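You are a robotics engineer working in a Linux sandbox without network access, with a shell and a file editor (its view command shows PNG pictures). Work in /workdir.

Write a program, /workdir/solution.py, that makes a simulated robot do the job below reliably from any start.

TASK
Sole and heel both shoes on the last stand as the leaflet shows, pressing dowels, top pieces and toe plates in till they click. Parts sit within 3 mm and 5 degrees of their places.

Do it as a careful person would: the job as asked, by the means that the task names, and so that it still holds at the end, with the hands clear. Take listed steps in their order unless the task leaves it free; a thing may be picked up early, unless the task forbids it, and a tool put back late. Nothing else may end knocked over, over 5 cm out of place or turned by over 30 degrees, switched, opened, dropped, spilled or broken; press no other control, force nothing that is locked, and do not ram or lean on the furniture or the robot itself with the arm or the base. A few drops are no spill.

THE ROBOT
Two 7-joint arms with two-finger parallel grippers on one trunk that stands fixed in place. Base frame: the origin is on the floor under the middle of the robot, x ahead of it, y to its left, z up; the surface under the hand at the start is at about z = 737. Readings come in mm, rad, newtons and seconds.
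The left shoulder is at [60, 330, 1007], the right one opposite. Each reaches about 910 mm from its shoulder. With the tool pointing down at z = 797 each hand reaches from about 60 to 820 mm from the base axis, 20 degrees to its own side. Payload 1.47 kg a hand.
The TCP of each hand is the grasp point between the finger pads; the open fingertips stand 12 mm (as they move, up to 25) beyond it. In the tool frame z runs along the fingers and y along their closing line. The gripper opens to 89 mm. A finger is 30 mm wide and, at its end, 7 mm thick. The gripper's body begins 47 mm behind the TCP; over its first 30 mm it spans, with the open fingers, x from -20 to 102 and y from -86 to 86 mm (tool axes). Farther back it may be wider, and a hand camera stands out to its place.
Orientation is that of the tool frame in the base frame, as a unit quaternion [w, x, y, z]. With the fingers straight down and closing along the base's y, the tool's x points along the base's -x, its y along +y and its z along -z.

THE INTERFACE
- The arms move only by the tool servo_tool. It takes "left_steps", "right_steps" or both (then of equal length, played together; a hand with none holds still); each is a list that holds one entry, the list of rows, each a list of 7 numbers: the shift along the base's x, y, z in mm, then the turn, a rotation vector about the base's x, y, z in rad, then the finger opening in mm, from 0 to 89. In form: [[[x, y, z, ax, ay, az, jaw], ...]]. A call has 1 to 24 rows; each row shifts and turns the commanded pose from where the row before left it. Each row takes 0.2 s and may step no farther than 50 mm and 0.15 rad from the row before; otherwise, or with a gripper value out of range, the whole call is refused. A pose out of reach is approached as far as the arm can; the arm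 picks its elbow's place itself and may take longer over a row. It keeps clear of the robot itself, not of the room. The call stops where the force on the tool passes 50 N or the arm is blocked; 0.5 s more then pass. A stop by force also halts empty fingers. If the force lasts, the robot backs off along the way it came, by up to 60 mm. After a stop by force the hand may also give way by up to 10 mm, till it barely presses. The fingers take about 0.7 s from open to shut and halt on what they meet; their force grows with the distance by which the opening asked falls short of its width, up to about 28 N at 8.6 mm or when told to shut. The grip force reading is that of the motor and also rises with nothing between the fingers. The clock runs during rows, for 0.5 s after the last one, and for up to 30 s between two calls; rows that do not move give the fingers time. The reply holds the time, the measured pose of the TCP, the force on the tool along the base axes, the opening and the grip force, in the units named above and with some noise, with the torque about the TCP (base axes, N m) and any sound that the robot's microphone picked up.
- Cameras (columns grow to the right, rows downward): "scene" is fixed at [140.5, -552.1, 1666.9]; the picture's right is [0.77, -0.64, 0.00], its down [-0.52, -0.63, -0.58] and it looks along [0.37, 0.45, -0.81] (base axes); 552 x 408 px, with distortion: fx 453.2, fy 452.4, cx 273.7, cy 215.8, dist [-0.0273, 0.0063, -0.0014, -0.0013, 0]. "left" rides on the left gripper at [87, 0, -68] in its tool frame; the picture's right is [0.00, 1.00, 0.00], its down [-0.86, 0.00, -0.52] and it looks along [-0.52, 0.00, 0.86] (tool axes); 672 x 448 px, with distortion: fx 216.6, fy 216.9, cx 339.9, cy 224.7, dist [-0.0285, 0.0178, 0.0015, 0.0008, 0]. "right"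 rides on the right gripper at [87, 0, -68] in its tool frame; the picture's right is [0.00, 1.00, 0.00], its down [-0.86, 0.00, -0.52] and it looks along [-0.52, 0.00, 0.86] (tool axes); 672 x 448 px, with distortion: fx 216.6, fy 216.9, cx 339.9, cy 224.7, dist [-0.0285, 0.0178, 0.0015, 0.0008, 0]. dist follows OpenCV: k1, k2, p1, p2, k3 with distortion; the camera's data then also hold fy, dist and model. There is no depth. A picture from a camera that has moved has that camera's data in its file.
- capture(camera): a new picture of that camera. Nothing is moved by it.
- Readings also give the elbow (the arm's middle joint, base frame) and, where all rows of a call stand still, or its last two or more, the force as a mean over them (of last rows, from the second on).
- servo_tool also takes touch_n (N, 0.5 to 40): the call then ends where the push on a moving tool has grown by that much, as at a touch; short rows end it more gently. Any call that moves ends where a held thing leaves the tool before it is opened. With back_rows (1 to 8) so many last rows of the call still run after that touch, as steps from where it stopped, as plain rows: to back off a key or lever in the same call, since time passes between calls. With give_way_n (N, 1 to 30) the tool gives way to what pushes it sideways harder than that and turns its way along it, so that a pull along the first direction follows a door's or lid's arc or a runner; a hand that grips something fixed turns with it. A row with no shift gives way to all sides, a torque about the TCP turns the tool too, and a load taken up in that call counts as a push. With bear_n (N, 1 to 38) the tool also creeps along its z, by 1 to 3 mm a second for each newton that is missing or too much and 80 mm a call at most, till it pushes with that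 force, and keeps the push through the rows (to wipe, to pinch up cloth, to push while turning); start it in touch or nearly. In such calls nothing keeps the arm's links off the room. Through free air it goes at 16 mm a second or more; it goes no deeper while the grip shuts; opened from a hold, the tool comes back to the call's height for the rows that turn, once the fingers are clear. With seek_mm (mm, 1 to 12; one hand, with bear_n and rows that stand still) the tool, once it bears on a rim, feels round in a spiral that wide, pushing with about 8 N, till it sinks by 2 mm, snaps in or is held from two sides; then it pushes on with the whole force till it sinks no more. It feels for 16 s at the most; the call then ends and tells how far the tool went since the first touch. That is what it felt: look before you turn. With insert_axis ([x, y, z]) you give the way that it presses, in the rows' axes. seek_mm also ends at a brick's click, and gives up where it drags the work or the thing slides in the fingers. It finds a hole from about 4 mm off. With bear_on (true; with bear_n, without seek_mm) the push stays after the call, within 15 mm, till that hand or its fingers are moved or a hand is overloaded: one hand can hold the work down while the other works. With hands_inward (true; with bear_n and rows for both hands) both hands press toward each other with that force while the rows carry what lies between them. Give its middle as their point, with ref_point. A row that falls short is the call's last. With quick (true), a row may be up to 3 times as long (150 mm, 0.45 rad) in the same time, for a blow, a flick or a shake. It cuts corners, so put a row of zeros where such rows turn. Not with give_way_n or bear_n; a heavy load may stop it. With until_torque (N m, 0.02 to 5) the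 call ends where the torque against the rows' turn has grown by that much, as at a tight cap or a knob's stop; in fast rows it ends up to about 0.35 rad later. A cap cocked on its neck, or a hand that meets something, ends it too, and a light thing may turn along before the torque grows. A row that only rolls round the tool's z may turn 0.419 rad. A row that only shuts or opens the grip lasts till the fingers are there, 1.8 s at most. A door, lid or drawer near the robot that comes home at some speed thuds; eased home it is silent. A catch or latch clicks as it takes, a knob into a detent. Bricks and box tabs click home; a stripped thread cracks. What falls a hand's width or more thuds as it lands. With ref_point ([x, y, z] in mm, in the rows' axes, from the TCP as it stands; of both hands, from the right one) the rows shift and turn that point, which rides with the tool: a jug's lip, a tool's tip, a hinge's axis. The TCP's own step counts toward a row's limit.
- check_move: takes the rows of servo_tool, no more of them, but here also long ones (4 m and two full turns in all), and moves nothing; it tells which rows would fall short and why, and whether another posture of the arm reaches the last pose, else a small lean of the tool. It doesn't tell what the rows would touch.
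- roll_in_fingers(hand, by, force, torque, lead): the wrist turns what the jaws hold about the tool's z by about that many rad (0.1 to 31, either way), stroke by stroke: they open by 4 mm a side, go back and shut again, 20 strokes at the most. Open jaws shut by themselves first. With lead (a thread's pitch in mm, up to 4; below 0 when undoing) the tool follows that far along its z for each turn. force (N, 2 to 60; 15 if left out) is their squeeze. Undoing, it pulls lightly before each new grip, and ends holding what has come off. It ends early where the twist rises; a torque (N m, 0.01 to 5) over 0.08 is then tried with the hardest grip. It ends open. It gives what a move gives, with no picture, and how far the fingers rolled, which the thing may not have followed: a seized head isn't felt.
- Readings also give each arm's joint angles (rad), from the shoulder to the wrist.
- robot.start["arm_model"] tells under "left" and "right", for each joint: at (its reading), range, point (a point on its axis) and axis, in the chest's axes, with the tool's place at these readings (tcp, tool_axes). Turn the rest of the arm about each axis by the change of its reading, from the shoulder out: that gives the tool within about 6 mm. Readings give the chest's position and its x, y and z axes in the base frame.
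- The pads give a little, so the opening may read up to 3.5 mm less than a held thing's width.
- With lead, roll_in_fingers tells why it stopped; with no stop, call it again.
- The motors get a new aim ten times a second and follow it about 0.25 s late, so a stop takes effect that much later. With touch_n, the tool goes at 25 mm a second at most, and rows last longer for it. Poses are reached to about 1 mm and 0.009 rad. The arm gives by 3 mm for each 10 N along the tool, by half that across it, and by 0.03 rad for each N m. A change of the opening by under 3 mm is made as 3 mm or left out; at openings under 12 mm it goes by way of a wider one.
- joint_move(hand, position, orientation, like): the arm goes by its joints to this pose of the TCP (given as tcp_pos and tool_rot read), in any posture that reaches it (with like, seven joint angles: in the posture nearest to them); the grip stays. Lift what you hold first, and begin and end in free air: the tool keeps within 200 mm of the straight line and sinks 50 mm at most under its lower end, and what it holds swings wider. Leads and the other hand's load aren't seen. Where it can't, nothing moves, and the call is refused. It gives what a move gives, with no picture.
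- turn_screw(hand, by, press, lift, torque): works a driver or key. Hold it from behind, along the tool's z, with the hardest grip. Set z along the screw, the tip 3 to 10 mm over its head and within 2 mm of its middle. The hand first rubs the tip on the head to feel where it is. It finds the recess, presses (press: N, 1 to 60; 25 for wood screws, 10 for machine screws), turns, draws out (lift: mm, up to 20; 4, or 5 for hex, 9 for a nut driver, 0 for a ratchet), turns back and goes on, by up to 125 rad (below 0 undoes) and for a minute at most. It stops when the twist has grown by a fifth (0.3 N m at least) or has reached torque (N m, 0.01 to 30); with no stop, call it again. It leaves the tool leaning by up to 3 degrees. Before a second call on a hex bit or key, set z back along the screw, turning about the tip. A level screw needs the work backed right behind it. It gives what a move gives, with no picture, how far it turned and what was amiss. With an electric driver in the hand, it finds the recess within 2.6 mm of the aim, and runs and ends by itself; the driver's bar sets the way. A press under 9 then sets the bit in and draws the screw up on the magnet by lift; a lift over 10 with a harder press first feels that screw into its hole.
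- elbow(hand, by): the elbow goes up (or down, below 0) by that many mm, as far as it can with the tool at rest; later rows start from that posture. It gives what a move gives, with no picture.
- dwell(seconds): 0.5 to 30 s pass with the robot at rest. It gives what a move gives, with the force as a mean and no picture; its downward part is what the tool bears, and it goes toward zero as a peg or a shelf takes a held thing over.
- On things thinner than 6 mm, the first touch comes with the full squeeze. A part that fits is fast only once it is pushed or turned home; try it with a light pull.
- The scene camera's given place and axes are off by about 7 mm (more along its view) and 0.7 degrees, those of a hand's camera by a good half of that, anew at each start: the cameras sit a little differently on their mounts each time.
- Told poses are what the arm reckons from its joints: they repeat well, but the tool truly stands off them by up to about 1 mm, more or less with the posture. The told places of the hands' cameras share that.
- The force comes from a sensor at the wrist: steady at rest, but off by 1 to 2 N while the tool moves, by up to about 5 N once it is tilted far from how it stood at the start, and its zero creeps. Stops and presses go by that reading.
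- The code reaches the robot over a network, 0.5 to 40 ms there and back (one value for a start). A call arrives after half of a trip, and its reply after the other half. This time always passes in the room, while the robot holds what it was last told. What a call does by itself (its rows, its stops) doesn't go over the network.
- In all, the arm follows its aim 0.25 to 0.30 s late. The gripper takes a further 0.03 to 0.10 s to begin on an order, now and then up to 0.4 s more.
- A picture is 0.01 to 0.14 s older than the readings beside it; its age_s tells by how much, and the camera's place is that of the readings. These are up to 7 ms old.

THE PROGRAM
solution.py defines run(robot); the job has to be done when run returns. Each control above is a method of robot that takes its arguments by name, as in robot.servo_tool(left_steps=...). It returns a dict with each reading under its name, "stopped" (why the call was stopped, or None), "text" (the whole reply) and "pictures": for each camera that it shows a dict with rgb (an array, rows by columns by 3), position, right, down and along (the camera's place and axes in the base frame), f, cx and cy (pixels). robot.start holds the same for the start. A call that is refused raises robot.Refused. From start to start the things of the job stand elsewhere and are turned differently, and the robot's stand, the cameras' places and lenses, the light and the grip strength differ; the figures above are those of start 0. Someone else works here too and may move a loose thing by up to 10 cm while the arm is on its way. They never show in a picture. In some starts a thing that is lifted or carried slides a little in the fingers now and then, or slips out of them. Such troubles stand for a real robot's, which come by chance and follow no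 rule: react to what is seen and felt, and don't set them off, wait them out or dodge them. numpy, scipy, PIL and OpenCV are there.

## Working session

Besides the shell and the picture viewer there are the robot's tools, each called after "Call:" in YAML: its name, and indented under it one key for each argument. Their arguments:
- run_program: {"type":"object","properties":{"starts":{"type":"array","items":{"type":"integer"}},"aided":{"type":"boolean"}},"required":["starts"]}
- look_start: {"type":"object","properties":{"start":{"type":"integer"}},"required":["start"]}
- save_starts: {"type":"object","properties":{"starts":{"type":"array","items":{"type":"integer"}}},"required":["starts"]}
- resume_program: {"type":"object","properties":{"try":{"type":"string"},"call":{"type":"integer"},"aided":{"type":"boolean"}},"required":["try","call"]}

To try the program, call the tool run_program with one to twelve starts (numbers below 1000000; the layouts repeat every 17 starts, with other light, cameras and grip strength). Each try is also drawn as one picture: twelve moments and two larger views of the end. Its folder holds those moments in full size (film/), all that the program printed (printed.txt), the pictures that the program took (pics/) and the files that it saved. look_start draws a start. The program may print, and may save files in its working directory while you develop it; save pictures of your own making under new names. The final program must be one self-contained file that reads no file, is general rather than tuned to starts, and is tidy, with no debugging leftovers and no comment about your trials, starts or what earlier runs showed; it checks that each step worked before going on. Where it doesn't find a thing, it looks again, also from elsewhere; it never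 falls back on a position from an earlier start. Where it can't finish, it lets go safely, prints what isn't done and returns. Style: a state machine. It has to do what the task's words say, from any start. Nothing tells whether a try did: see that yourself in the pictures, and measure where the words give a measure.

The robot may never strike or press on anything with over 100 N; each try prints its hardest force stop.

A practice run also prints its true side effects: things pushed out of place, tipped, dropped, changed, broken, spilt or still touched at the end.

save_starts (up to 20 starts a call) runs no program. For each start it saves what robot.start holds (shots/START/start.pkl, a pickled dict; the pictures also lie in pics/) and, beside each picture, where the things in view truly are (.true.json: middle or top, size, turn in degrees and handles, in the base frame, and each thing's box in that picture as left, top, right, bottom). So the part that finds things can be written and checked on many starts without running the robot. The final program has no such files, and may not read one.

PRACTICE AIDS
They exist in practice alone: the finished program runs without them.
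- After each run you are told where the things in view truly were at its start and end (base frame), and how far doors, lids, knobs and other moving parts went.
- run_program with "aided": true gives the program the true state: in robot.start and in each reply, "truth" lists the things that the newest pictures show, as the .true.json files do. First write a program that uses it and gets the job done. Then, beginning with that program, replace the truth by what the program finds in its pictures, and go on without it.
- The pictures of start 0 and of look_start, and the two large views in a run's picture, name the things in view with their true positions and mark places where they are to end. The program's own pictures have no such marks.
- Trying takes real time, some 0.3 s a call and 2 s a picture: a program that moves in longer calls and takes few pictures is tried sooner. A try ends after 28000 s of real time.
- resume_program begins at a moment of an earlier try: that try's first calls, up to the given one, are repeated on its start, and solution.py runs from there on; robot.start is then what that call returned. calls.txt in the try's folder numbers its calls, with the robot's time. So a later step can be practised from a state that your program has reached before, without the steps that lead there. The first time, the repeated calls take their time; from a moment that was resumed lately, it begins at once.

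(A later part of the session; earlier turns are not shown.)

View /workdir/v/a.png

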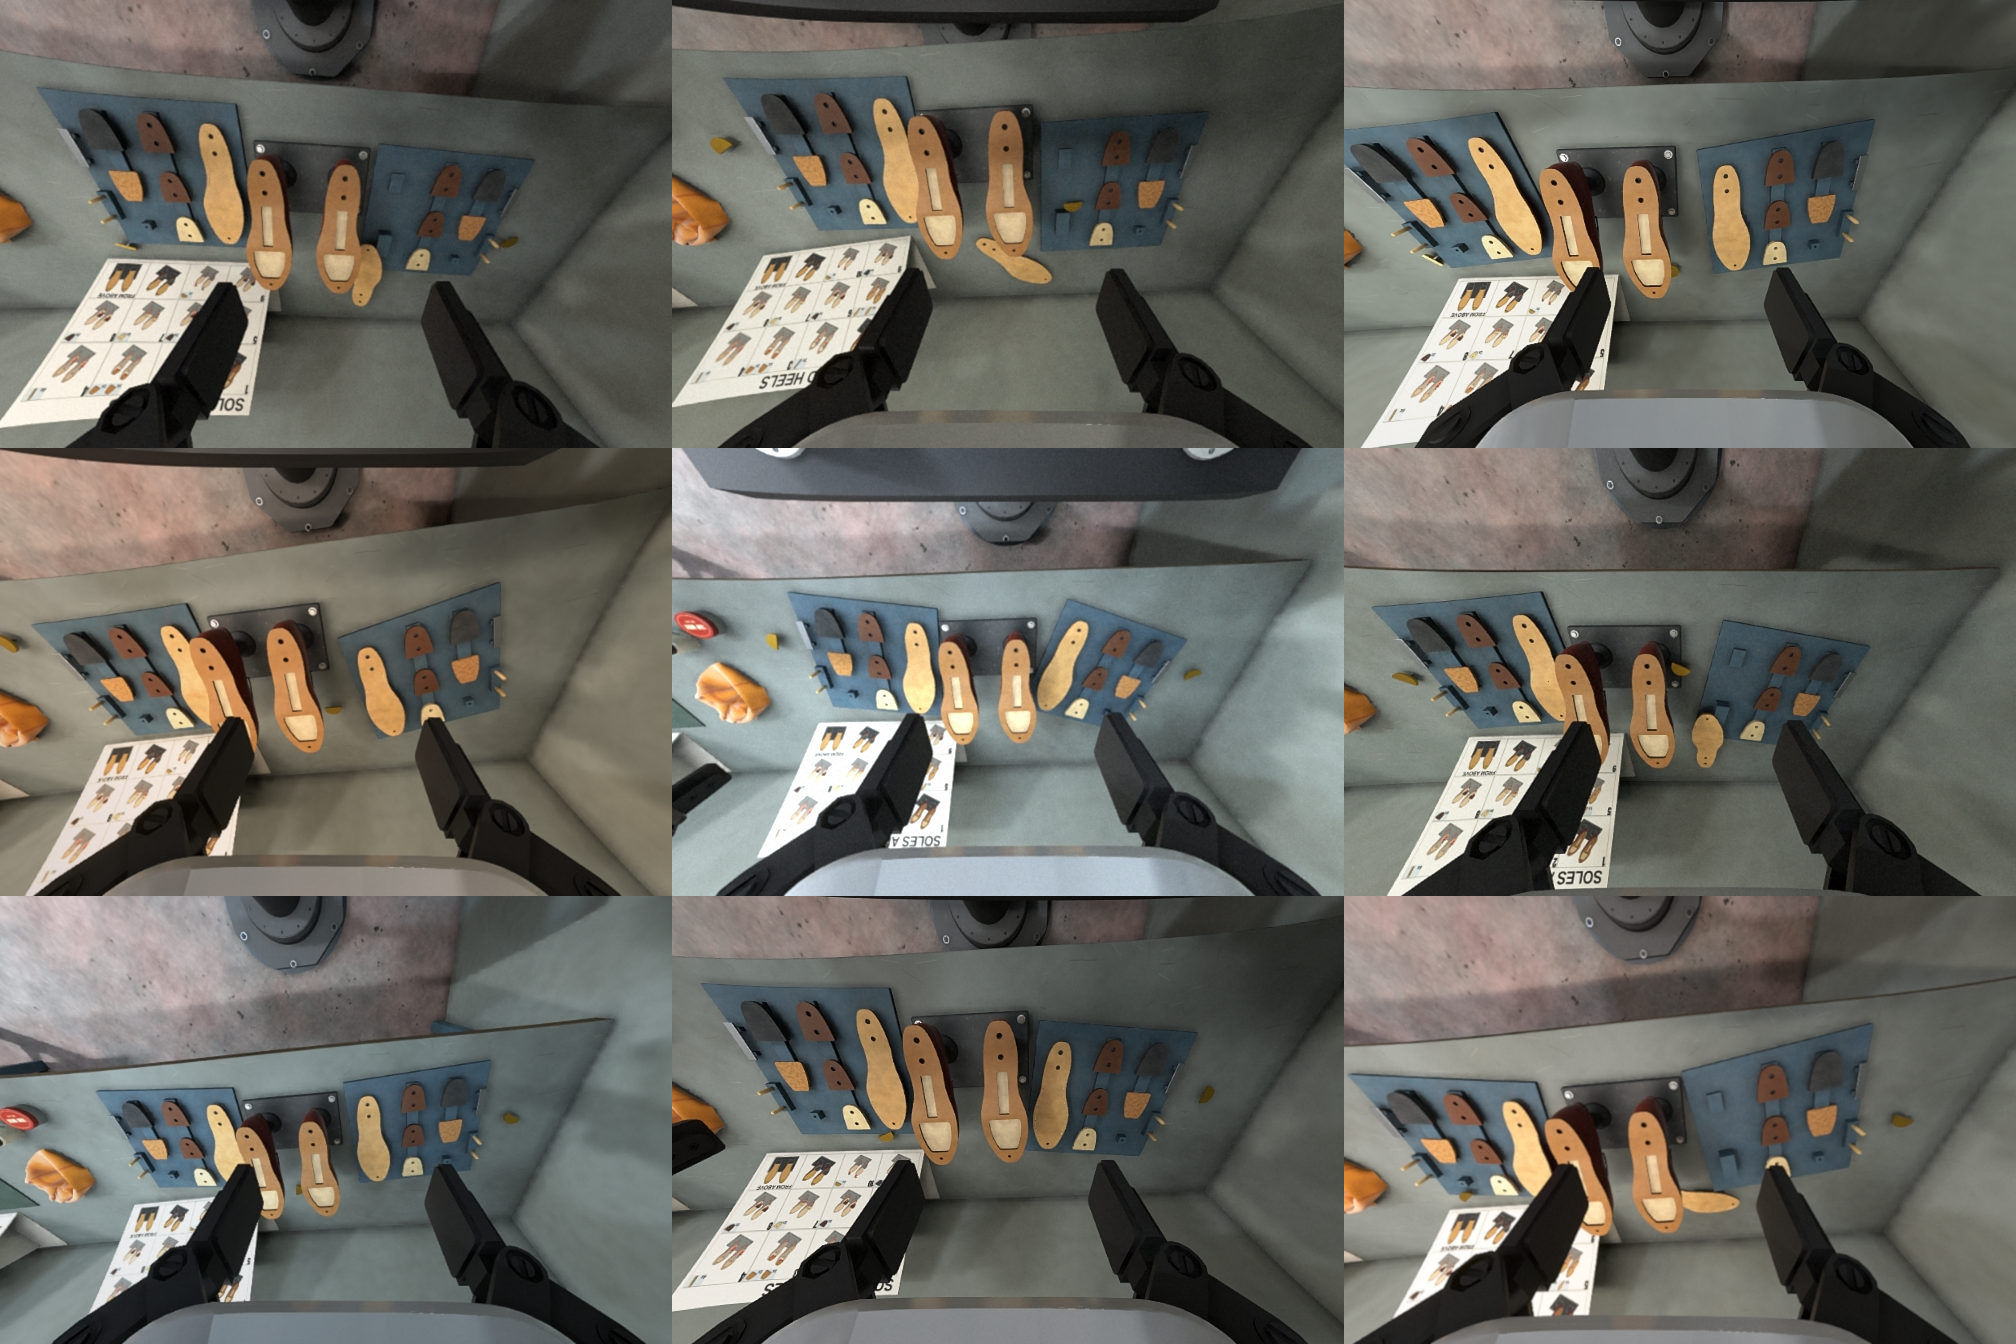

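View /workdir/v/b.png

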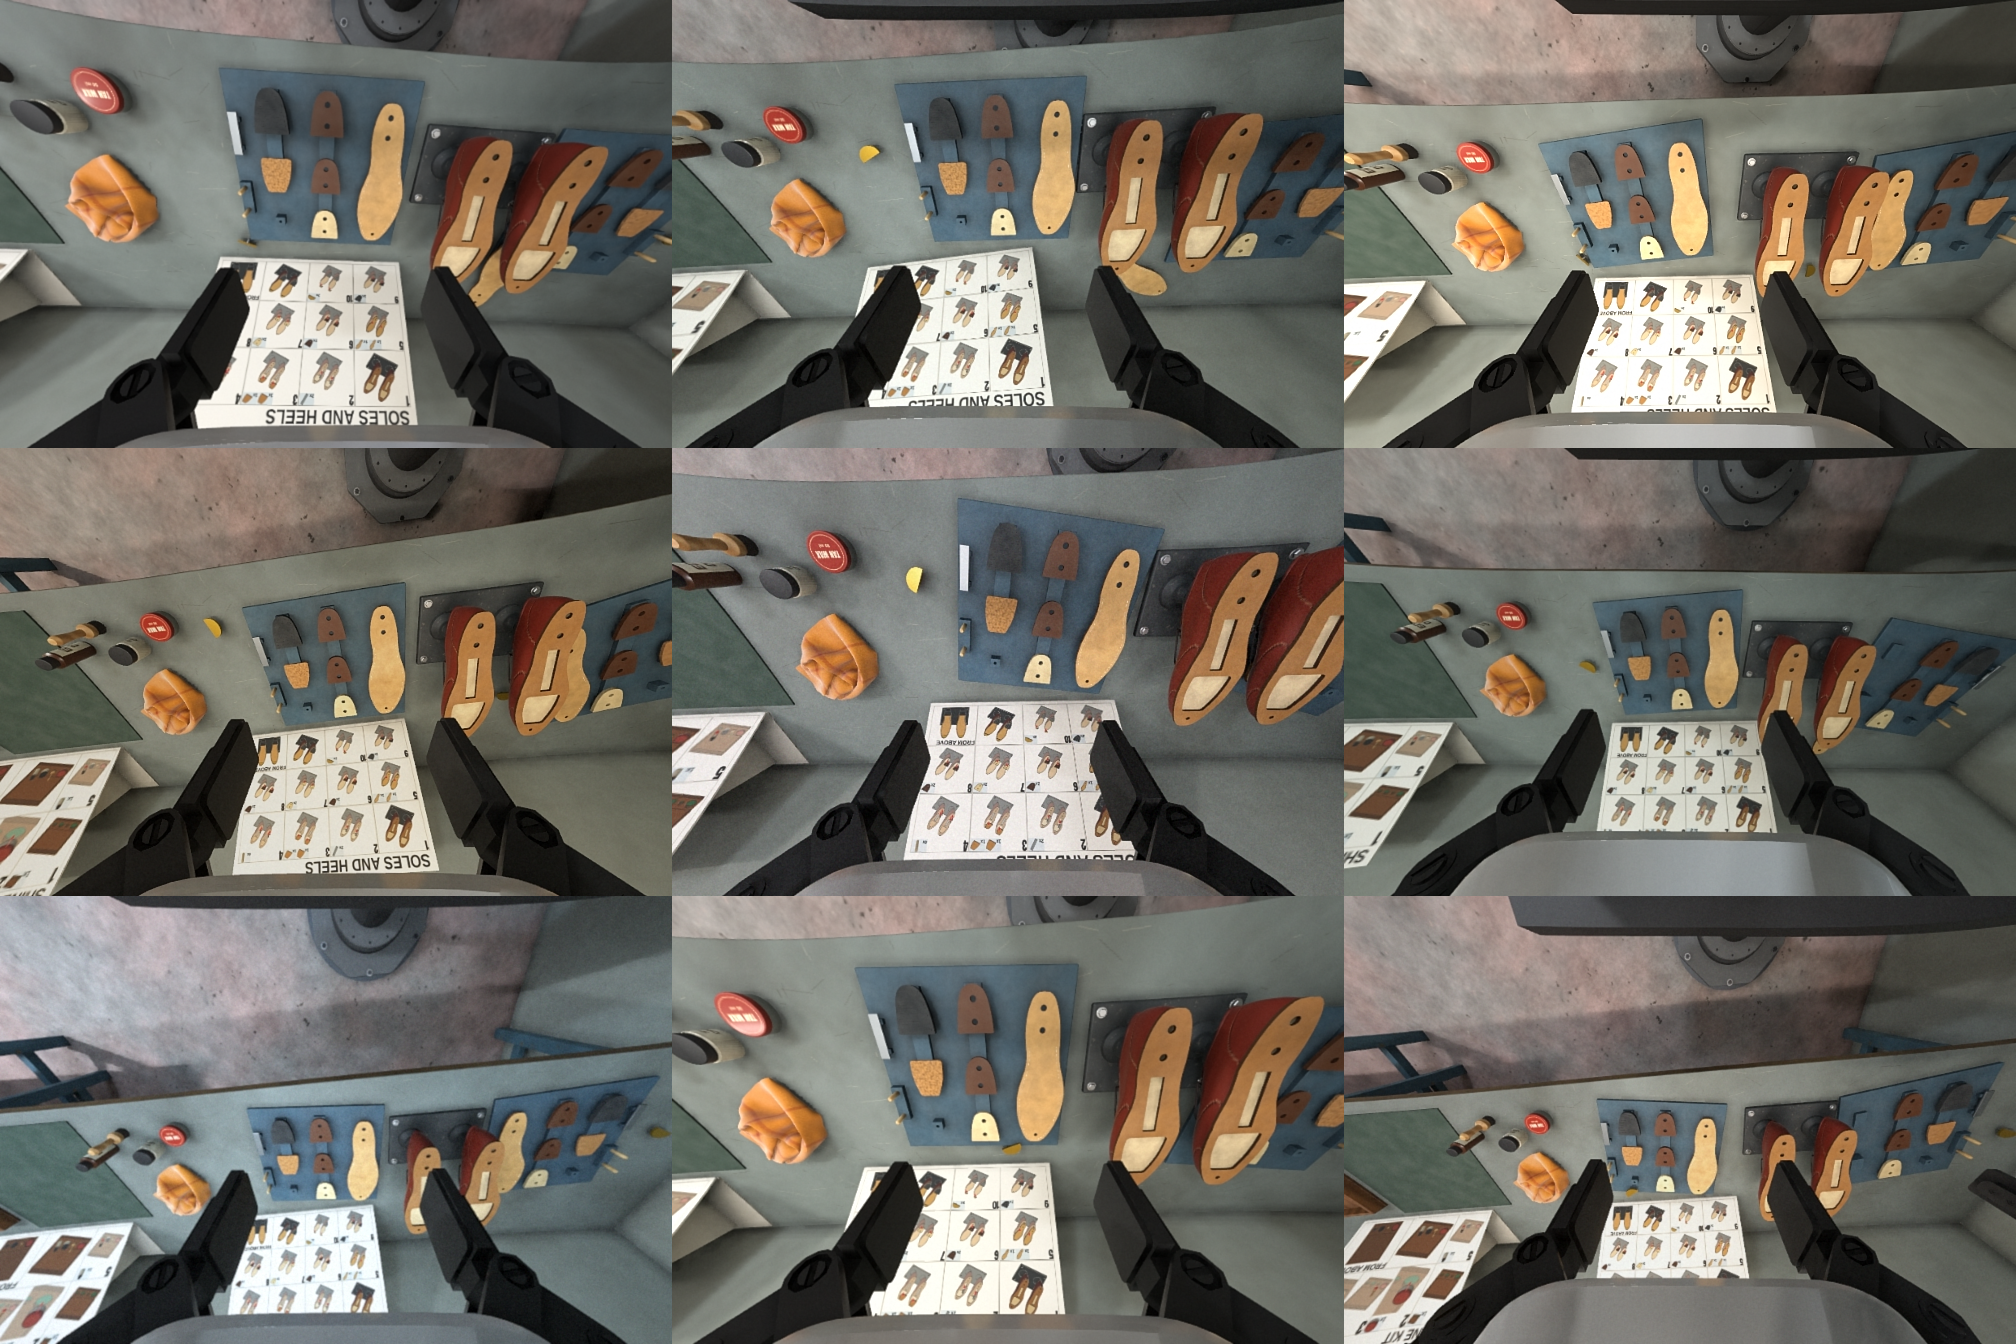

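View /workdir/v/c.png

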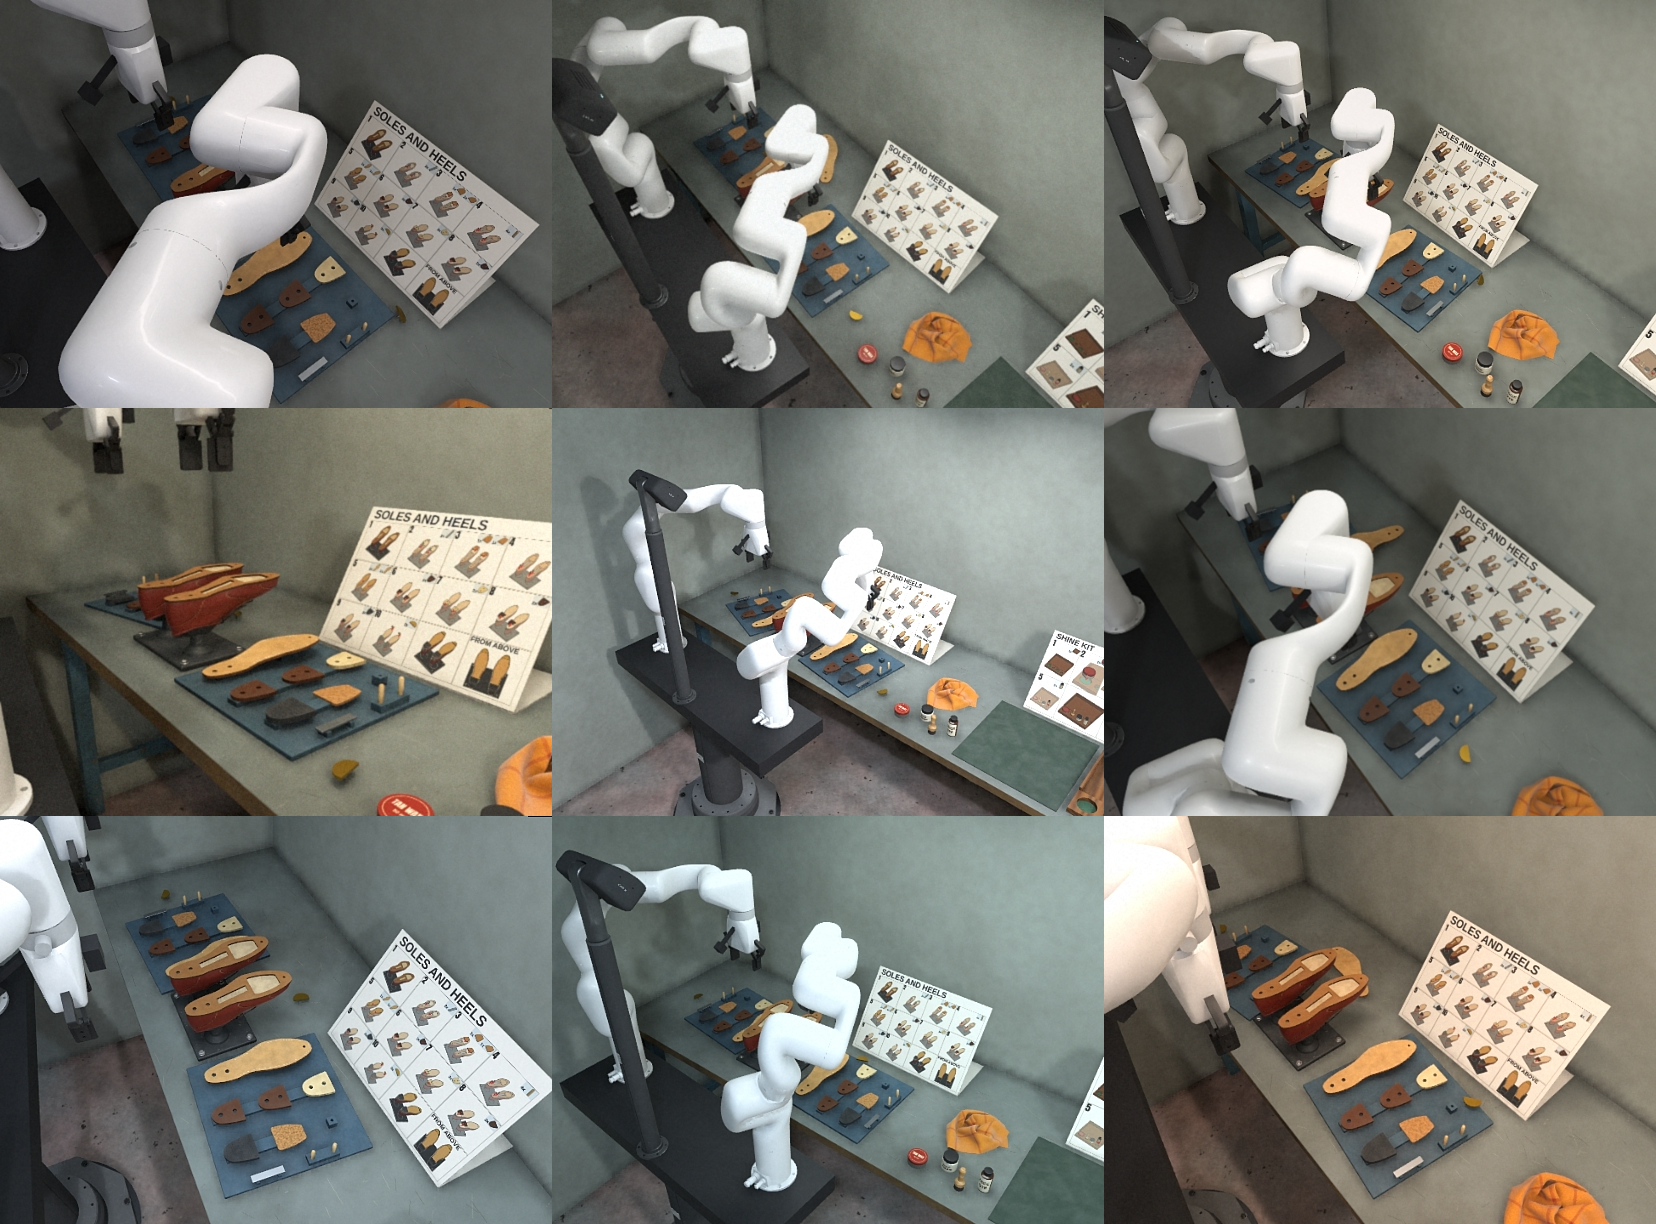

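```bash
cd /workdir; python3 - <<'E'
import json,pickle,numpy as np
from scipy.spatial.transform import Rotation as R
np.set_printoptions(precision=2,suppress=True,linewidth=200)
for s in range(17):
    d=pickle.load(open(f'shots/{s}/start.pkl','rb'))
    T={}
    for c in ['left','right','scene']:
        for t in json.load(open(f'shots/{s}/pics/000_{c}.true.json'))['things']:
            T[(t['name'],tuple(t['centre']))]=t
    print('start',s,d['left_tcp_pos'],d['right_tcp_pos'],d['chest position'])
    for h in ['left','right']:
        q=d[h+'_tool_rot']; Rm=R.from_quat([*q[1:],q[0]]).as_matrix(); p=d['pictures'][h]
        print('    cam',Rm.T@(p['position']-d[h+'_tcp_pos']),Rm.T@p['along'],p['f'],p['rgb'].shape,p['dist'][:2])
    for k in sorted(T,key=lambda k:(k[0],k[1][1])):
        t=T[k]
        if t['name'] in('leather sole','toe plate','steel shank'): print('  ',t['name'],t['centre'],t['yaw'],t['tilt'],t['foot_top_z'])
E
```

```text
start 0 [381.0, 89.0, 1107.0] [407.0, -219.5, 1071.6] [0.1, -0.0, 1007.0]
    cam [ 85.2    0.03 -68.7 ] [-0.52  0.    0.86] 216.6 (448, 672, 3) [-0.03  0.02]
    cam [ 87.63  -0.11 -66.72] [-0.52  0.    0.86] 216.6 (448, 672, 3) [-0.03  0.02]
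   leather sole [459.0, -141.0, 765.0] -3.0 0 [755.0, 775.0]
   leather sole [708.0, 156.0, 757.0] 176.0 12 [733.0, 782.0]
   steel shank [380.0, -387.0, 757.0] -3.0 0 [755.0, 759.0]
   steel shank [492.0, 453.0, 757.0] -5.0 0 [755.0, 759.0]
   toe plate [605.0, -420.0, 742.0] -34.0 49 [728.0, 757.0]
start 1 [360.0, 153.8, 1132.5] [359.0, -155.4, 1095.0] [-0.0, -0.1, 1007.1]
    cam [ 85.44   0.17 -68.83] [-0.52  0.    0.86] 216.6 (448, 672, 3) [-0.03  0.02]
    cam [ 87.9    0.11 -66.9 ] [-0.52  0.    0.86] 216.6 (448, 672, 3) [-0.03  0.02]
   leather sole [402.0, -75.0, 771.0] 2.0 0 [761.0, 781.0]
   leather sole [668.0, 162.0, 749.0] 52.0 5 [728.0, 769.0]
   steel shank [345.0, -327.0, 763.0] 2.0 0 [761.0, 765.0]
   steel shank [390.0, 509.0, 763.0] 4.0 0 [761.0, 765.0]
   toe plate [361.0, -417.0, 751.0] -152.0 0 [743.0, 759.0]
start 2 [383.5, 79.1, 1085.2] [371.6, -276.3, 1105.9] [0.1, -0.1, 1007.0]
    cam [ 85.54   0.16 -68.63] [-0.52  0.    0.86] 216.6 (448, 672, 3) [-0.03  0.02]
    cam [ 87.7   0.4 -66.6] [-0.52 -0.    0.86] 216.6 (448, 672, 3) [-0.03  0.02]
   leather sole [477.0, -266.0, 771.0] 8.0 0 [761.0, 781.0]
   leather sole [524.0, 174.0, 771.0] 10.0 0 [761.0, 781.0]
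   steel shank [447.0, -523.0, 763.0] 8.0 0 [761.0, 764.0]
   steel shank [416.0, 408.0, 763.0] 10.0 0 [761.0, 764.0]
   toe plate [633.0, -524.0, 748.0] -65.0 49 [733.0, 763.0]
start 3 [359.0, 155.1, 1095.0] [390.4, -248.4, 1106.6] [0.1, 0.1, 1006.9]
    cam [ 85.36   0.2  -68.67] [-0.52 -0.    0.86] 216.6 (448, 672, 3) [-0.03  0.02]
    cam [ 87.7   0.1 -66.5] [-0.52  0.    0.86] 216.6 (448, 672, 3) [-0.03  0.02]
   leather sole [527.0, -155.0, 776.0] 8.0 0 [766.0, 786.0]
   leather sole [567.0, 250.0, 776.0] 20.0 0 [766.0, 786.0]
   steel shank [497.0, -411.0, 768.0] 8.0 0 [766.0, 769.0]
   steel shank [419.0, 462.0, 768.0] 20.0 0 [766.0, 769.0]
   toe plate [444.0, -495.0, 756.0] 111.0 0 [748.0, 764.0]
start 4 [319.6, 24.4, 1139.7] [464.4, -368.9, 1056.1] [-0.1, 0.1, 1007.0]
    cam [ 85.33   0.2  -68.64] [-0.52 -0.    0.86] 216.6 (448, 672, 3) [-0.03  0.02]
    cam [ 87.67   0.17 -66.98] [-0.52 -0.    0.86] 216.6 (448, 672, 3) [-0.03  0.02]
   leather sole [503.0, -201.0, 758.0] -7.0 0 [748.0, 768.0]
   leather sole [497.0, 142.0, 758.0] -18.0 0 [748.0, 768.0]
   steel shank [409.0, -442.0, 750.0] -7.0 0 [748.0, 751.0]
   steel shank [511.0, 400.0, 750.0] -18.0 0 [748.0, 751.0]
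   toe plate [423.0, -528.0, 738.0] -116.0 0 [730.0, 746.0]
start 5 [378.9, 98.6, 1077.2] [372.7, -274.2, 1121.1] [-0.0, -0.1, 1007.2]
    cam [ 85.2    0.33 -68.8 ] [-0.52  0.    0.86] 216.6 (448, 672, 3) [-0.03  0.02]
    cam [ 87.77  -0.12 -66.68] [-0.52  0.    0.86] 216.6 (448, 672, 3) [-0.03  0.02]
   leather sole [527.0, -190.0, 759.0] 5.0 0 [749.0, 769.0]
   leather sole [749.0, 155.0, 752.0] -179.0 6 [730.0, 775.0]
   steel shank [484.0, -445.0, 751.0] 5.0 0 [749.0, 753.0]
   steel shank [564.0, 448.0, 751.0] -10.0 0 [749.0, 753.0]
   toe plate [543.0, -504.0, 739.0] 148.0 0 [731.0, 748.0]
start 6 [406.2, 222.2, 1121.1] [371.9, -120.8, 1106.5] [-0.2, -0.1, 1007.1]
    cam [ 85.5   0.3 -68.9] [-0.52 -0.    0.86] 216.6 (448, 672, 3) [-0.03  0.02]
    cam [ 87.7   0.3 -66.4] [-0.52 -0.    0.86] 216.6 (448, 672, 3) [-0.03  0.02]
   leather sole [657.0, -62.0, 766.0] 1.0 0 [756.0, 776.0]
   leather sole [636.0, 296.0, 766.0] 9.0 0 [756.0, 776.0]
   steel shank [598.0, -314.0, 758.0] 1.0 0 [756.0, 759.0]
   steel shank [531.0, 532.0, 758.0] 9.0 0 [756.0, 759.0]
   toe plate [818.0, 100.0, 746.0] 81.0 0 [738.0, 754.0]
start 7 [382.7, 83.3, 1118.6] [404.5, -223.6, 1041.7] [0.0, -0.1, 1007.0]
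    cam [ 85.3    0.41 -68.6 ] [-0.52 -0.    0.86] 216.6 (448, 672, 3) [-0.03  0.02]
    cam [ 87.73  -0.09 -66.62] [-0.52  0.    0.86] 216.6 (448, 672, 3) [-0.03  0.02]
   leather sole [446.0, -176.0, 765.0] 0.0 0 [755.0, 775.0]
   leather sole [502.0, 174.0, 765.0] -4.0 0 [755.0, 775.0]
   steel shank [382.0, -426.0, 757.0] 0.0 0 [755.0, 759.0]
   steel shank [454.0, 428.0, 757.0] -4.0 0 [755.0, 759.0]
   toe plate [608.0, -221.0, 745.0] 23.0 0 [737.0, 753.0]
start 8 [427.8, 177.3, 1046.7] [345.0, -185.8, 1132.3] [-0.1, -0.0, 1007.1]
    cam [ 85.3   -0.37 -68.6 ] [-0.52  0.    0.86] 216.6 (448, 672, 3) [-0.03  0.02]
    cam [ 87.8    0.26 -66.2 ] [-0.52 -0.    0.86] 216.6 (448, 672, 3) [-0.03  0.02]
   leather sole [637.0, -139.0, 767.0] -2.0 0 [757.0, 777.0]
   leather sole [792.0, 203.0, 745.0] 77.0 5 [724.0, 765.0]
   steel shank [563.0, -386.0, 759.0] -2.0 0 [757.0, 761.0]
   steel shank [473.0, 486.0, 759.0] 15.0 0 [757.0, 761.0]
   toe plate [769.0, -348.0, 756.0] -140.0 0 [748.0, 764.0]
start 9 [427.8, 177.2, 1078.7] [453.4, -216.1, 1060.5] [-0.1, -0.0, 1007.0]
    cam [ 85.44   0.6  -68.83] [-0.52  0.    0.86] 216.6 (448, 672, 3) [-0.03  0.02]
    cam [ 87.7   0.2 -66.7] [-0.52  0.    0.86] 216.6 (448, 672, 3) [-0.03  0.02]
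   leather sole [553.0, -122.0, 770.0] -7.0 0 [760.0, 780.0]
   leather sole [637.0, 201.0, 770.0] -23.0 0 [760.0, 780.0]
   steel shank [457.0, -362.0, 762.0] -7.0 0 [760.0, 764.0]
   steel shank [675.0, 456.0, 762.0] -23.0 0 [760.0, 764.0]
   toe plate [546.0, -466.0, 750.0] -5.0 0 [742.0, 758.0]
start 10 [431.4, 169.3, 1055.8] [420.0, -195.2, 1075.7] [0.1, -0.2, 1007.0]
    cam [ 85.3    0.24 -68.8 ] [-0.52  0.    0.86] 216.6 (448, 672, 3) [-0.03  0.02]
    cam [ 88.1   0.3 -66.5] [-0.52  0.    0.86] 216.6 (448, 672, 3) [-0.03  0.02]
   leather sole [625.0, -90.0, 776.0] 6.0 0 [766.0, 786.0]
   leather sole [656.0, 298.0, 776.0] 14.0 0 [766.0, 786.0]
   steel shank [585.0, -346.0, 768.0] 6.0 0 [766.0, 770.0]
   steel shank [531.0, 525.0, 768.0] 14.0 0 [766.0, 770.0]
   toe plate [633.0, -398.0, 756.0] -17.0 0 [748.0, 765.0]
start 11 [319.2, 28.4, 1135.0] [424.9, -323.1, 1049.8] [0.0, 0.0, 1007.0]
    cam [ 86.5   0.3 -68.3] [-0.52 -0.    0.86] 216.6 (448, 672, 3) [-0.03  0.02]
    cam [ 87.7   0.  -66.6] [-0.52 -0.    0.86] 216.6 (448, 672, 3) [-0.03  0.02]
   leather sole [419.0, -213.0, 764.0] -2.0 0 [754.0, 774.0]
   leather sole [553.0, 126.0, 764.0] -11.0 0 [754.0, 774.0]
   steel shank [347.0, -461.0, 756.0] -2.0 0 [754.0, 758.0]
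   steel shank [537.0, 383.0, 756.0] -11.0 0 [754.0, 758.0]
   toe plate [580.0, -249.0, 744.0] 140.0 0 [736.0, 752.0]
start 12 [462.8, 7.1, 1056.8] [425.3, -390.9, 1044.8] [0.1, 0.0, 1007.1]
    cam [ 85.4   0.  -68.6] [-0.52 -0.    0.86] 216.6 (448, 672, 3) [-0.03  0.02]
    cam [ 88.    0.1 -66.6] [-0.52  0.    0.86] 216.6 (448, 672, 3) [-0.03  0.02]
   leather sole [434.0, -327.0, 767.0] -2.0 0 [757.0, 777.0]
   leather sole [512.0, 68.0, 767.0] -6.0 0 [757.0, 777.0]
   steel shank [358.0, -574.0, 759.0] -2.0 0 [757.0, 761.0]
   steel shank [474.0, 323.0, 759.0] -6.0 0 [757.0, 761.0]
   toe plate [474.0, -635.0, 747.0] -30.0 0 [739.0, 755.0]
start 13 [451.0, 103.0, 1055.4] [413.7, -207.5, 1055.3] [-0.1, -0.0, 1007.1]
    cam [ 85.1   0.3 -68.9] [-0.52 -0.    0.86] 216.6 (448, 672, 3) [-0.03  0.02]
    cam [ 87.9   0.4 -66.7] [-0.52 -0.    0.86] 216.6 (448, 672, 3) [-0.03  0.02]
   leather sole [517.0, -147.0, 776.0] 2.0 0 [766.0, 786.0]
   leather sole [536.0, 180.0, 776.0] -1.0 0 [766.0, 786.0]
   steel shank [462.0, -400.0, 768.0] 2.0 0 [766.0, 769.0]
   steel shank [475.0, 431.0, 768.0] -1.0 0 [766.0, 769.0]
   toe plate [567.0, -466.0, 756.0] 97.0 0 [748.0, 764.0]
start 14 [359.7, 153.3, 1097.8] [338.1, -197.1, 1132.1] [0.1, 0.1, 1006.8]
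    cam [ 85.54   0.44 -69.03] [-0.52 -0.    0.86] 216.6 (448, 672, 3) [-0.03  0.02]
    cam [ 87.8  -0.1 -66.3] [-0.52 -0.    0.86] 216.6 (448, 672, 3) [-0.03  0.02]
   leather sole [502.0, -145.0, 754.0] -2.0 3 [738.0, 770.0]
   leather sole [578.0, 216.0, 759.0] -8.0 0 [749.0, 769.0]
   steel shank [493.0, -388.0, 751.0] -6.0 0 [749.0, 753.0]
   steel shank [550.0, 473.0, 751.0] -8.0 0 [749.0, 753.0]
   toe plate [557.0, -454.0, 739.0] -11.0 0 [731.0, 747.0]
start 15 [360.5, 153.7, 1127.3] [369.9, -128.9, 1114.1] [-0.1, 0.2, 1007.1]
    cam [ 85.66   0.3  -68.87] [-0.52 -0.    0.86] 216.6 (448, 672, 3) [-0.03  0.02]
    cam [ 87.9   0.3 -66.1] [-0.52 -0.    0.86] 216.6 (448, 672, 3) [-0.03  0.02]
   leather sole [468.0, -71.0, 774.0] 0.0 0 [764.0, 784.0]
   leather sole [525.0, 274.0, 774.0] 0.0 0 [764.0, 784.0]
   steel shank [401.0, -321.0, 766.0] 0.0 0 [764.0, 767.0]
   steel shank [458.0, 524.0, 766.0] 0.0 0 [764.0, 767.0]
   toe plate [286.0, -101.0, 754.0] -155.0 0 [746.0, 762.0]
start 16 [390.1, 34.1, 1078.4] [418.1, -328.1, 1071.6] [-0.0, 0.1, 1007.0]
    cam [ 85.4   0.1 -69. ] [-0.52  0.    0.86] 216.6 (448, 672, 3) [-0.03  0.02]
    cam [ 87.63   0.49 -66.62] [-0.52 -0.    0.86] 216.6 (448, 672, 3) [-0.03  0.02]
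   leather sole [448.0, -258.0, 769.0] -1.0 0 [759.0, 779.0]
   leather sole [628.0, -34.0, 746.0] -16.0 5 [726.0, 767.0]
   steel shank [377.0, -506.0, 760.0] -1.0 0 [759.0, 762.0]
   steel shank [484.0, 384.0, 760.0] -12.0 0 [759.0, 762.0]
   toe plate [329.0, -582.0, 749.0] -113.0 0 [741.0, 757.0]
```

```bash
cd /workdir; cat > lib0.py <<'E'
import numpy as np, cv2, pickle, time
from scipy.spatial.transform import Rotation as Rot
np.set_printoptions(precision=2,suppress=True,linewidth=200)
def quatR(q): return Rot.from_quat([q[1],q[2],q[3],q[0]]).as_matrix()
DOWN=np.diag([-1.,1.,-1.])
def Rz(a): return Rot.from_rotvec([0,0,np.radians(a)]).as_matrix()
def Ry(a): return Rot.from_rotvec([0,np.radians(a),0]).as_matrix()
def Rx(a): return Rot.from_rotvec([np.radians(a),0,0]).as_matrix()
def K(p): return np.array([[p['f'],0,p['cx']],[0,p.get('fy',p['f']),p['cy']],[0,0,1]])
def ray(p,uv):
    n=cv2.undistortPoints(np.array(uv,float).reshape(-1,1,2),K(p),np.array(p['dist'],float)).reshape(-1,2)
    return n[:,:1]*np.array(p['right'])+n[:,1:]*np.array(p['down'])+np.array(p['along'])
def onz(p,uv,z):
    r=ray(p,uv); o=np.array(p['position']); return o+r*((z-o[2])/r[:,2:])
class Bot:
    def __init__(s,robot):
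        s.r=robot; s.last=robot.start; s.jaw={h:min(89,robot.start[h+'_opening']) for h in('left','right')}; s.n=0; s.log=[]
    def pose(s,h): return np.array(s.last[h+'_tcp_pos']),quatR(s.last[h+'_tool_rot'])
    def move(s,h,p=None,R=None,jaw=None,step=40,rstep=0.14,hold=0,**kw):
        p0,R0=s.pose(h)
        p=p0 if p is None else np.array(p,float); R=R0 if R is None else R
        if jaw is not None: s.jaw[h]=jaw
        d=p-p0; w=Rot.from_matrix(R@R0.T).as_rotvec()
        n=int(max(1,np.ceil(np.linalg.norm(d)/step),np.ceil(np.linalg.norm(w)/rstep)))
        rows=[[*(d/n),*(w/n),s.jaw[h]]]*n+[[0,0,0,0,0,0,s.jaw[h]]]*hold
        rows=[[float(x) for x in r] for r in rows]
        for i in range(0,len(rows),24):
            s.last=s.r.servo_tool(**{h+'_steps':[rows[i:i+24]]},**kw)
            if s.last['stopped']: print('STOP',s.last['stopped']); break
        p1,R1=s.pose(h)
        print(h,'t',s.last['clock'],'at',p1,'err',p1-p,'rerr',np.degrees(Rot.from_matrix(R1@R.T).as_rotvec()),'F',s.last[h+'_contact_force'],'open',s.last[h+'_opening'],s.last[h+'_grip_force'],list(s.last.get('pictures',{})))
        return s.last
    def cap(s,c,name=None):
        r=s.r.capture(camera=c); 
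        if c+'_tcp_pos' in r or 'left_tcp_pos' in r: s.last=r
        s.n+=1
        pickle.dump(r,open(f'cap_{s.n:03d}_{c}_{name or ""}.pkl','wb'))
        return r
E
cat > ex1.py <<'E'
def run(robot):
    b=Bot(robot)
    print(dir(robot))
    h='right'
    r=b.move(h,[560,-270,1000],DOWN); print(r['text']); print(r.keys())
    r=b.cap(h); print(r['text']); print(r.keys())
    R=Ry(-50)@DOWN
    b.move(h,[560,-270,960],R); b.cap(h)
    for y in (-170,-270,-370):
        b.move(h,[640,y,990],R); b.cap(h)
    for y in (-370,-270,-170):
        b.move(h,[615,y,900],R); b.cap(h)
    b.cap('scene')
E
python3 - <<'E'
exec(open('/workdir/lib0.py').read())
d=pickle.load(open('/workdir/shots/0/start.pkl','rb'))
p=d['pictures']['right']; print(onz(p,[(220,256),(398,262)],737))
s=d['pictures']['scene']; print(onz(s,[(316,207),(440,328)],737))
def tri(a,ua,b,ub):
    ra=ray(a,ua)[0]; rb=ray(b,ub)[0]
    t=np.linalg.lstsq(np.c_[ra,-rb],b['position']-a['position'],rcond=None)[0]; return a['position']+t[0]*ra,b['position']+t[1]*rb
print(tri(d['pictures']['left'],[(250,415)],s,[(374,101)]))
E
cat lib0.py ex1.py > solution.py
```

```text
[[ 647.   -506.44  737.  ]
 [ 665.02  -79.79  737.  ]]
[[ 666.96  -84.91  737.  ]
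 [ 652.11 -496.12  737.  ]]
(array([ 815.23,  -82.3 , 1012.47]), array([ 811.74,  -86.61, 1005.88]))
```

```bash
cd /workdir; cat > ex1.py <<'E'
def run(robot):
    b=Bot(robot)
    print(dir(robot))
    h='right'
    r=b.move(h,[560,-270,1000],DOWN); print(r['text']); print(r.keys())
    r=b.cap(h); print(r['text']); print(r.keys())
    R=Ry(-29)@DOWN
    n=np.array([-0.866,0,0.5])
    for s,ys in ((245,(-140,-240,-340,-440)),(150,(-440,-340,-240,-140)),(60,(-140,-240,-340,-440))):
        for y in ys:
            P=np.array([657+0.5*s+(y+290)*0.04,y,737+0.866*s])
            b.move(h,P+150*n+[109,0,-17],R); b.cap(h)
    b.cap('scene')
    b.move(h,[500,-270,1000],DOWN)
E
cat lib0.py ex1.py > solution.py
```

```text
(no output)
```

Call:
run_program:
  starts: [0]
  aided: true

```text
start 0: the program ran to its end; ended at 24 s after 28 calls; force stops 0; side effects: none; picture: runs/002_start0/film.png
truly, at the start (base frame, mm): steel shank middle [380.0, -387.0, 757.0], turned -3.0 degrees; cork filler middle [451.0, -328.0, 757.0], turned -3.0 degrees; leather sole middle [459.0, -141.0, 765.0], turned -3.0 degrees; dark heel lift middle [352.0, -235.0, 758.0], turned -3.0 degrees; pale heel lift middle [552.0, -246.0, 758.0], turned -3.0 degrees; dark heel lift middle [452.0, -241.0, 758.0], turned -3.0 degrees; steel shank middle [492.0, 453.0, 757.0], turned -5.0 degrees; cork filler middle [554.0, 384.0, 757.0], turned -5.0 degrees; leather sole middle [708.0, 156.0, 757.0], turned 176.0 degrees; dark heel lift middle [442.0, 307.0, 758.0], turned -5.0 degrees; pale heel lift middle [641.0, 288.0, 758.0], turned -5.0 degrees; dark heel lift middle [542.0, 298.0, 758.0], turned -5.0 degrees; heel dowel middle [472.0, -390.0, 766.0],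 turned -3.0 degrees; heel dowel middle [517.0, -393.0, 766.0], turned -3.0 degrees; rubber top piece middle [347.0, -323.0, 760.0], turned -3.0 degrees; toe plate middle [605.0, -420.0, 742.0], turned -34.0 degrees
truly, at the end (base frame, mm): steel shank middle [380.0, -387.0, 757.0], turned -3.0 degrees; cork filler middle [451.0, -328.0, 757.0], turned -3.0 degrees; leather sole middle [459.0, -141.0, 765.0], turned -3.0 degrees; dark heel lift middle [352.0, -235.0, 758.0], turned -3.0 degrees; pale heel lift middle [552.0, -246.0, 758.0], turned -3.0 degrees; dark heel lift middle [452.0, -241.0, 758.0], turned -3.0 degrees; steel shank middle [492.0, 453.0, 757.0], turned -5.0 degrees; cork filler middle [554.0, 384.0, 757.0], turned -5.0 degrees; leather sole middle [708.0, 156.0, 757.0], turned 176.0 degrees; dark heel lift middle [442.0, 307.0, 758.0], turned -5.0 degrees; pale heel lift middle [641.0, 288.0, 758.0], turned -5.0 degrees; dark heel lift middle [542.0, 298.0, 758.0], turned -5.0 degrees; heel dowel middle [472.0, -390.0, 766.0], turned -3.0 degrees; heel dowel middle [517.0, -393.0, 766.0], turned -3.0 degrees; rubber top piece middle [347.0, -323.0, 760.0], turned -3.0 degrees; toe plate middle [605.0, -420.0, 742.0], turned -34.0 degrees
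 [0.0, 0.0, 1.0, -0.001]
right_contact_force: [0.0, -0.3, -0.3]
right_ft_torque: [0.06, 0.0, -0.01]
right_opening: 88.8
right_grip_force: 0.3
right_joint angles: [0.532, 0.103, -0.435, 1.833, 0.044, 1.215, -3.054]
right_elbow: [138.2, -309.9, 1293.9]
right joints allow a turn about the tool's z of: [6.109, 0.0]
chest position: [0.1, -0.0, 1007.0]
chest axes: [[1.0, 0.0, 0.0], [0.0, 1.0, 0.0], [0.0, 0.0, 1.0]]
dict_keys(['stopped', 'text', 'clock', 'left_tcp_pos', 'left_tool_rot', 'left_contact_force', 'left_ft_torque', 'left_opening', 'left_grip_force', 'left_joint angles', 'left_elbow', 'right_tcp_pos', 'right_tool_rot', 'right_contact_force', 'right_ft_torque', 'right_opening', 'right_grip_force', 'right_joint angles', 'right_elbow', "right joints allow a turn about the tool's z of", 'chest position', 'chest axes', 'truth', 'pictures'])
taken
dict_keys(['stopped', 'text', 'taken', 'truth', 'pictures'])
right t 4.1 at [ 764.7 -140.  1007. ] err [ 0.1   0.   -0.17] rerr [-0.22  0.29 -0.06] F [1.2, -0.1, -0.2] open 88.8 0.0 []
right t 6.0 at [ 760.5 -236.8 1007.8] err [-0.1   3.2   0.63] rerr [ 0.19 -0.18  0.17] F [0.9, -0.4, 0.1] open 88.8 0.0 []
right t 8.0 at [ 756.4 -341.4 1006.6] err [-0.2  -1.4  -0.57] rerr [ 0.3  -0.18  0.2 ] F [1.4, -0.1, 0.1] open 88.8 0.1 []
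right t 9.9 at [ 752.7 -441.2 1008.5] err [ 0.1  -1.2   1.33] rerr [-0.08  0.04 -0.14] F [1.2, -0.3, -0.1] open 88.8 0.0 []
right t 11.0 at [ 705.1 -439.2  924.9] err [0.  0.8 0. ] rerr [-0.22 -0.07 -0.06] F [1.5, 0.2, 0.6] open 88.8 0.0 []
right t 13.0 at [ 708.5 -342.7  923.3] err [-0.6 -2.7 -1.6] rerr [0.   0.04 0.  ] F [1.0, -0.4, 0.0] open 88.8 0.0 []
right t 14.3 at [ 713.  -238.7  924.7] err [-0.1  1.3 -0.2] rerr [0.   0.04 0.  ] F [1.1, 0.1, 0.2] open 88.8 0.0 []
right t 15.6 at [ 717.  -140.   925.5] err [-0.1  0.   0.6] rerr [-0.11  0.04 -0.03] F [1.0, -0.1, 0.2] open 88.8 0.1 []
right t 17.5 at [ 672.4 -140.4  847.4] err [ 0.3  -0.4   0.44] rerr [ 0.25  0.04 -0.05] F [1.0, -0.3, 0.2] open 88.8 0.1 []
right t 19.4 at [ 668.2 -238.8  846.5] err [ 0.1   1.2  -0.46] rerr [ 0.25  0.04 -0.05] F [1.2, -0.5, 0.2] open 88.8 0.1 []
right t 20.6 at [ 664.2 -340.7  846.9] err [ 0.1  -0.7  -0.06] rerr [-0.25  0.04  0.05] F [1.7, -0.7, 0.2] open 88.8 0.1 []
right t 21.9 at [ 659.3 -439.8  846.6] err [-0.8   0.2  -0.36] rerr [-0.14 -0.07  0.08] F [0.5, -0.6, -1.0] open 88.8 0.0 []
right t 23.8 at [ 500.3 -269.3 1001.1] err [0.3 0.7 1.1] rerr [-0.11 -0.46  0.  ] F [0.3, -0.7, 0.1] open 88.8 0.1 []
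```

```bash
cd /workdir; ls runs/002_start0 runs/002_start0/pics; head -30 runs/002_start0/printed.txt; head -8 runs/002_start0/calls.txt
```

```text
runs/002_start0:
calls.txt
cap_001_right_.pkl
cap_002_right_.pkl
cap_003_right_.pkl
cap_004_right_.pkl
cap_005_right_.pkl
cap_006_right_.pkl
cap_007_right_.pkl
cap_008_right_.pkl
cap_009_right_.pkl
cap_010_right_.pkl
cap_011_right_.pkl
cap_012_right_.pkl
cap_013_right_.pkl
cap_014_scene_.pkl
film
film.png
pics
printed.txt
solution.py

runs/002_start0/pics:
000_left.json
000_left.png
000_right.json
000_right.png
000_scene.json
000_scene.png
002_right.json
002_right.png
004_right.json
004_right.png
007_right.json
007_right.png
009_right.json
009_right.png
011_right.json
011_right.png
013_right.json
013_right.png
016_right.json
016_right.png
018_right.json
018_right.png
020_right.json
020_right.png
022_right.json
022_right.png
025_right.json
025_right.png
027_right.json
027_right.png
029_right.json
029_right.png
030_scene.json
030_scene.png
['Refused', '__class__', '__copy__', '__deepcopy__', '__delattr__', '__dict__', '__dir__', '__doc__', '__eq__', '__firstlineno__', '__format__', '__ge__', '__getattr__', '__getattribute__', '__getstate__', '__gt__', '__hash__', '__init__', '__init_subclass__', '__le__', '__lt__', '__module__', '__ne__', '__new__', '__reduce__', '__reduce_ex__', '__repr__', '__setattr__', '__sizeof__', '__static_attributes__', '__str__', '__subclasshook__', '__weakref__', '_answer', '_n', 'start']
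right t 2.0 at [ 560.3 -270.3  999.9] err [ 0.3 -0.3 -0.1] rerr [-0.11  0.    0.  ] F [0.0, -0.3, -0.3] open 88.8 0.3 []
clock: 2.0
left_tcp_pos: [381.0, 89.0, 1106.9]
left_tool_rot: [0.0, 0.001, 1.0, 0.0]
left_contact_force: [-0.2, -0.1, -0.4]
left_ft_torque: [0.02, -0.02, -0.01]
left_opening: 88.8
left_grip_force: 0.1
left_joint angles: [0.855, -0.257, -0.18, 1.902, -0.045, 1.492, -2.457]
left_elbow: [51.1, 354.0, 1304.2]
right_tcp_pos: [560.3, -270.3, 999.9]
right_tool_rot: [0.0, 0.0, 1.0, -0.001]
right_contact_force: [0.0, -0.3, -0.3]
right_ft_torque: [0.06, 0.0, -0.01]
right_opening: 88.8
right_grip_force: 0.3
right_joint angles: [0.532, 0.103, -0.435, 1.833, 0.044, 1.215, -3.054]
right_elbow: [138.2, -309.9, 1293.9]
right joints allow a turn about the tool's z of: [6.109, 0.0]
chest position: [0.1, -0.0, 1007.0]
chest axes: [[1.0, 0.0, 0.0], [0.0, 1.0, 0.0], [0.0, 0.0, 1.0]]
dict_keys(['stopped', 'text', 'clock', 'left_tcp_pos', 'left_tool_rot', 'left_contact_force', 'left_ft_torque', 'left_opening', 'left_grip_force', 'left_joint angles', 'left_elbow', 'right_tcp_pos', 'right_tool_rot', 'right_contact_force', 'right_ft_torque', 'right_opening', 'right_grip_force', 'right_joint angles', 'right_elbow', "right joints allow a turn about the tool's z of", 'chest position', 'chest axes', 'truth', 'pictures'])
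taken
dict_keys(['stopped', 'text', 'taken', 'truth', 'pictures'])
right t 4.1 at [ 764.7 -140.  1007. ] err [ 0.1   0.   -0.17] rerr [-0.22  0.29 -0.06] F [1.2, -0.1, -0.2] open 88.8 0.0 []
right t 6.0 at [ 760.5 -236.8 1007.8] err [-0.1   3.2   0.63] rerr [ 0.19 -0.18  0.17] F [0.9, -0.4, 0.1] open 88.8 0.0 []
right t 8.0 at [ 756.4 -341.4 1006.6] err [-0.2  -1.4  -0.57] rerr [ 0.3  -0.18  0.2 ] F [1.4, -0.1, 0.1] open 88.8 0.1 []
right t 9.9 at [ 752.7 -441.2 1008.5] err [ 0.1  -1.2   1.33] rerr [-0.08  0.04 -0.14] F [1.2, -0.3, -0.1] open 88.8 0.0 []
right t 11.0 at [ 705.1 -439.2  924.9] err [0.  0.8 0. ] rerr [-0.22 -0.07 -0.06] F [1.5, 0.2, 0.6] open 88.8 0.0 []
1 2.0 s servo_tool
2 2.0 s capture
3 4.1 s servo_tool
4 4.1 s capture
5 6.0 s servo_tool
6 6.0 s capture
7 8.0 s servo_tool
8 8.0 s capture
```

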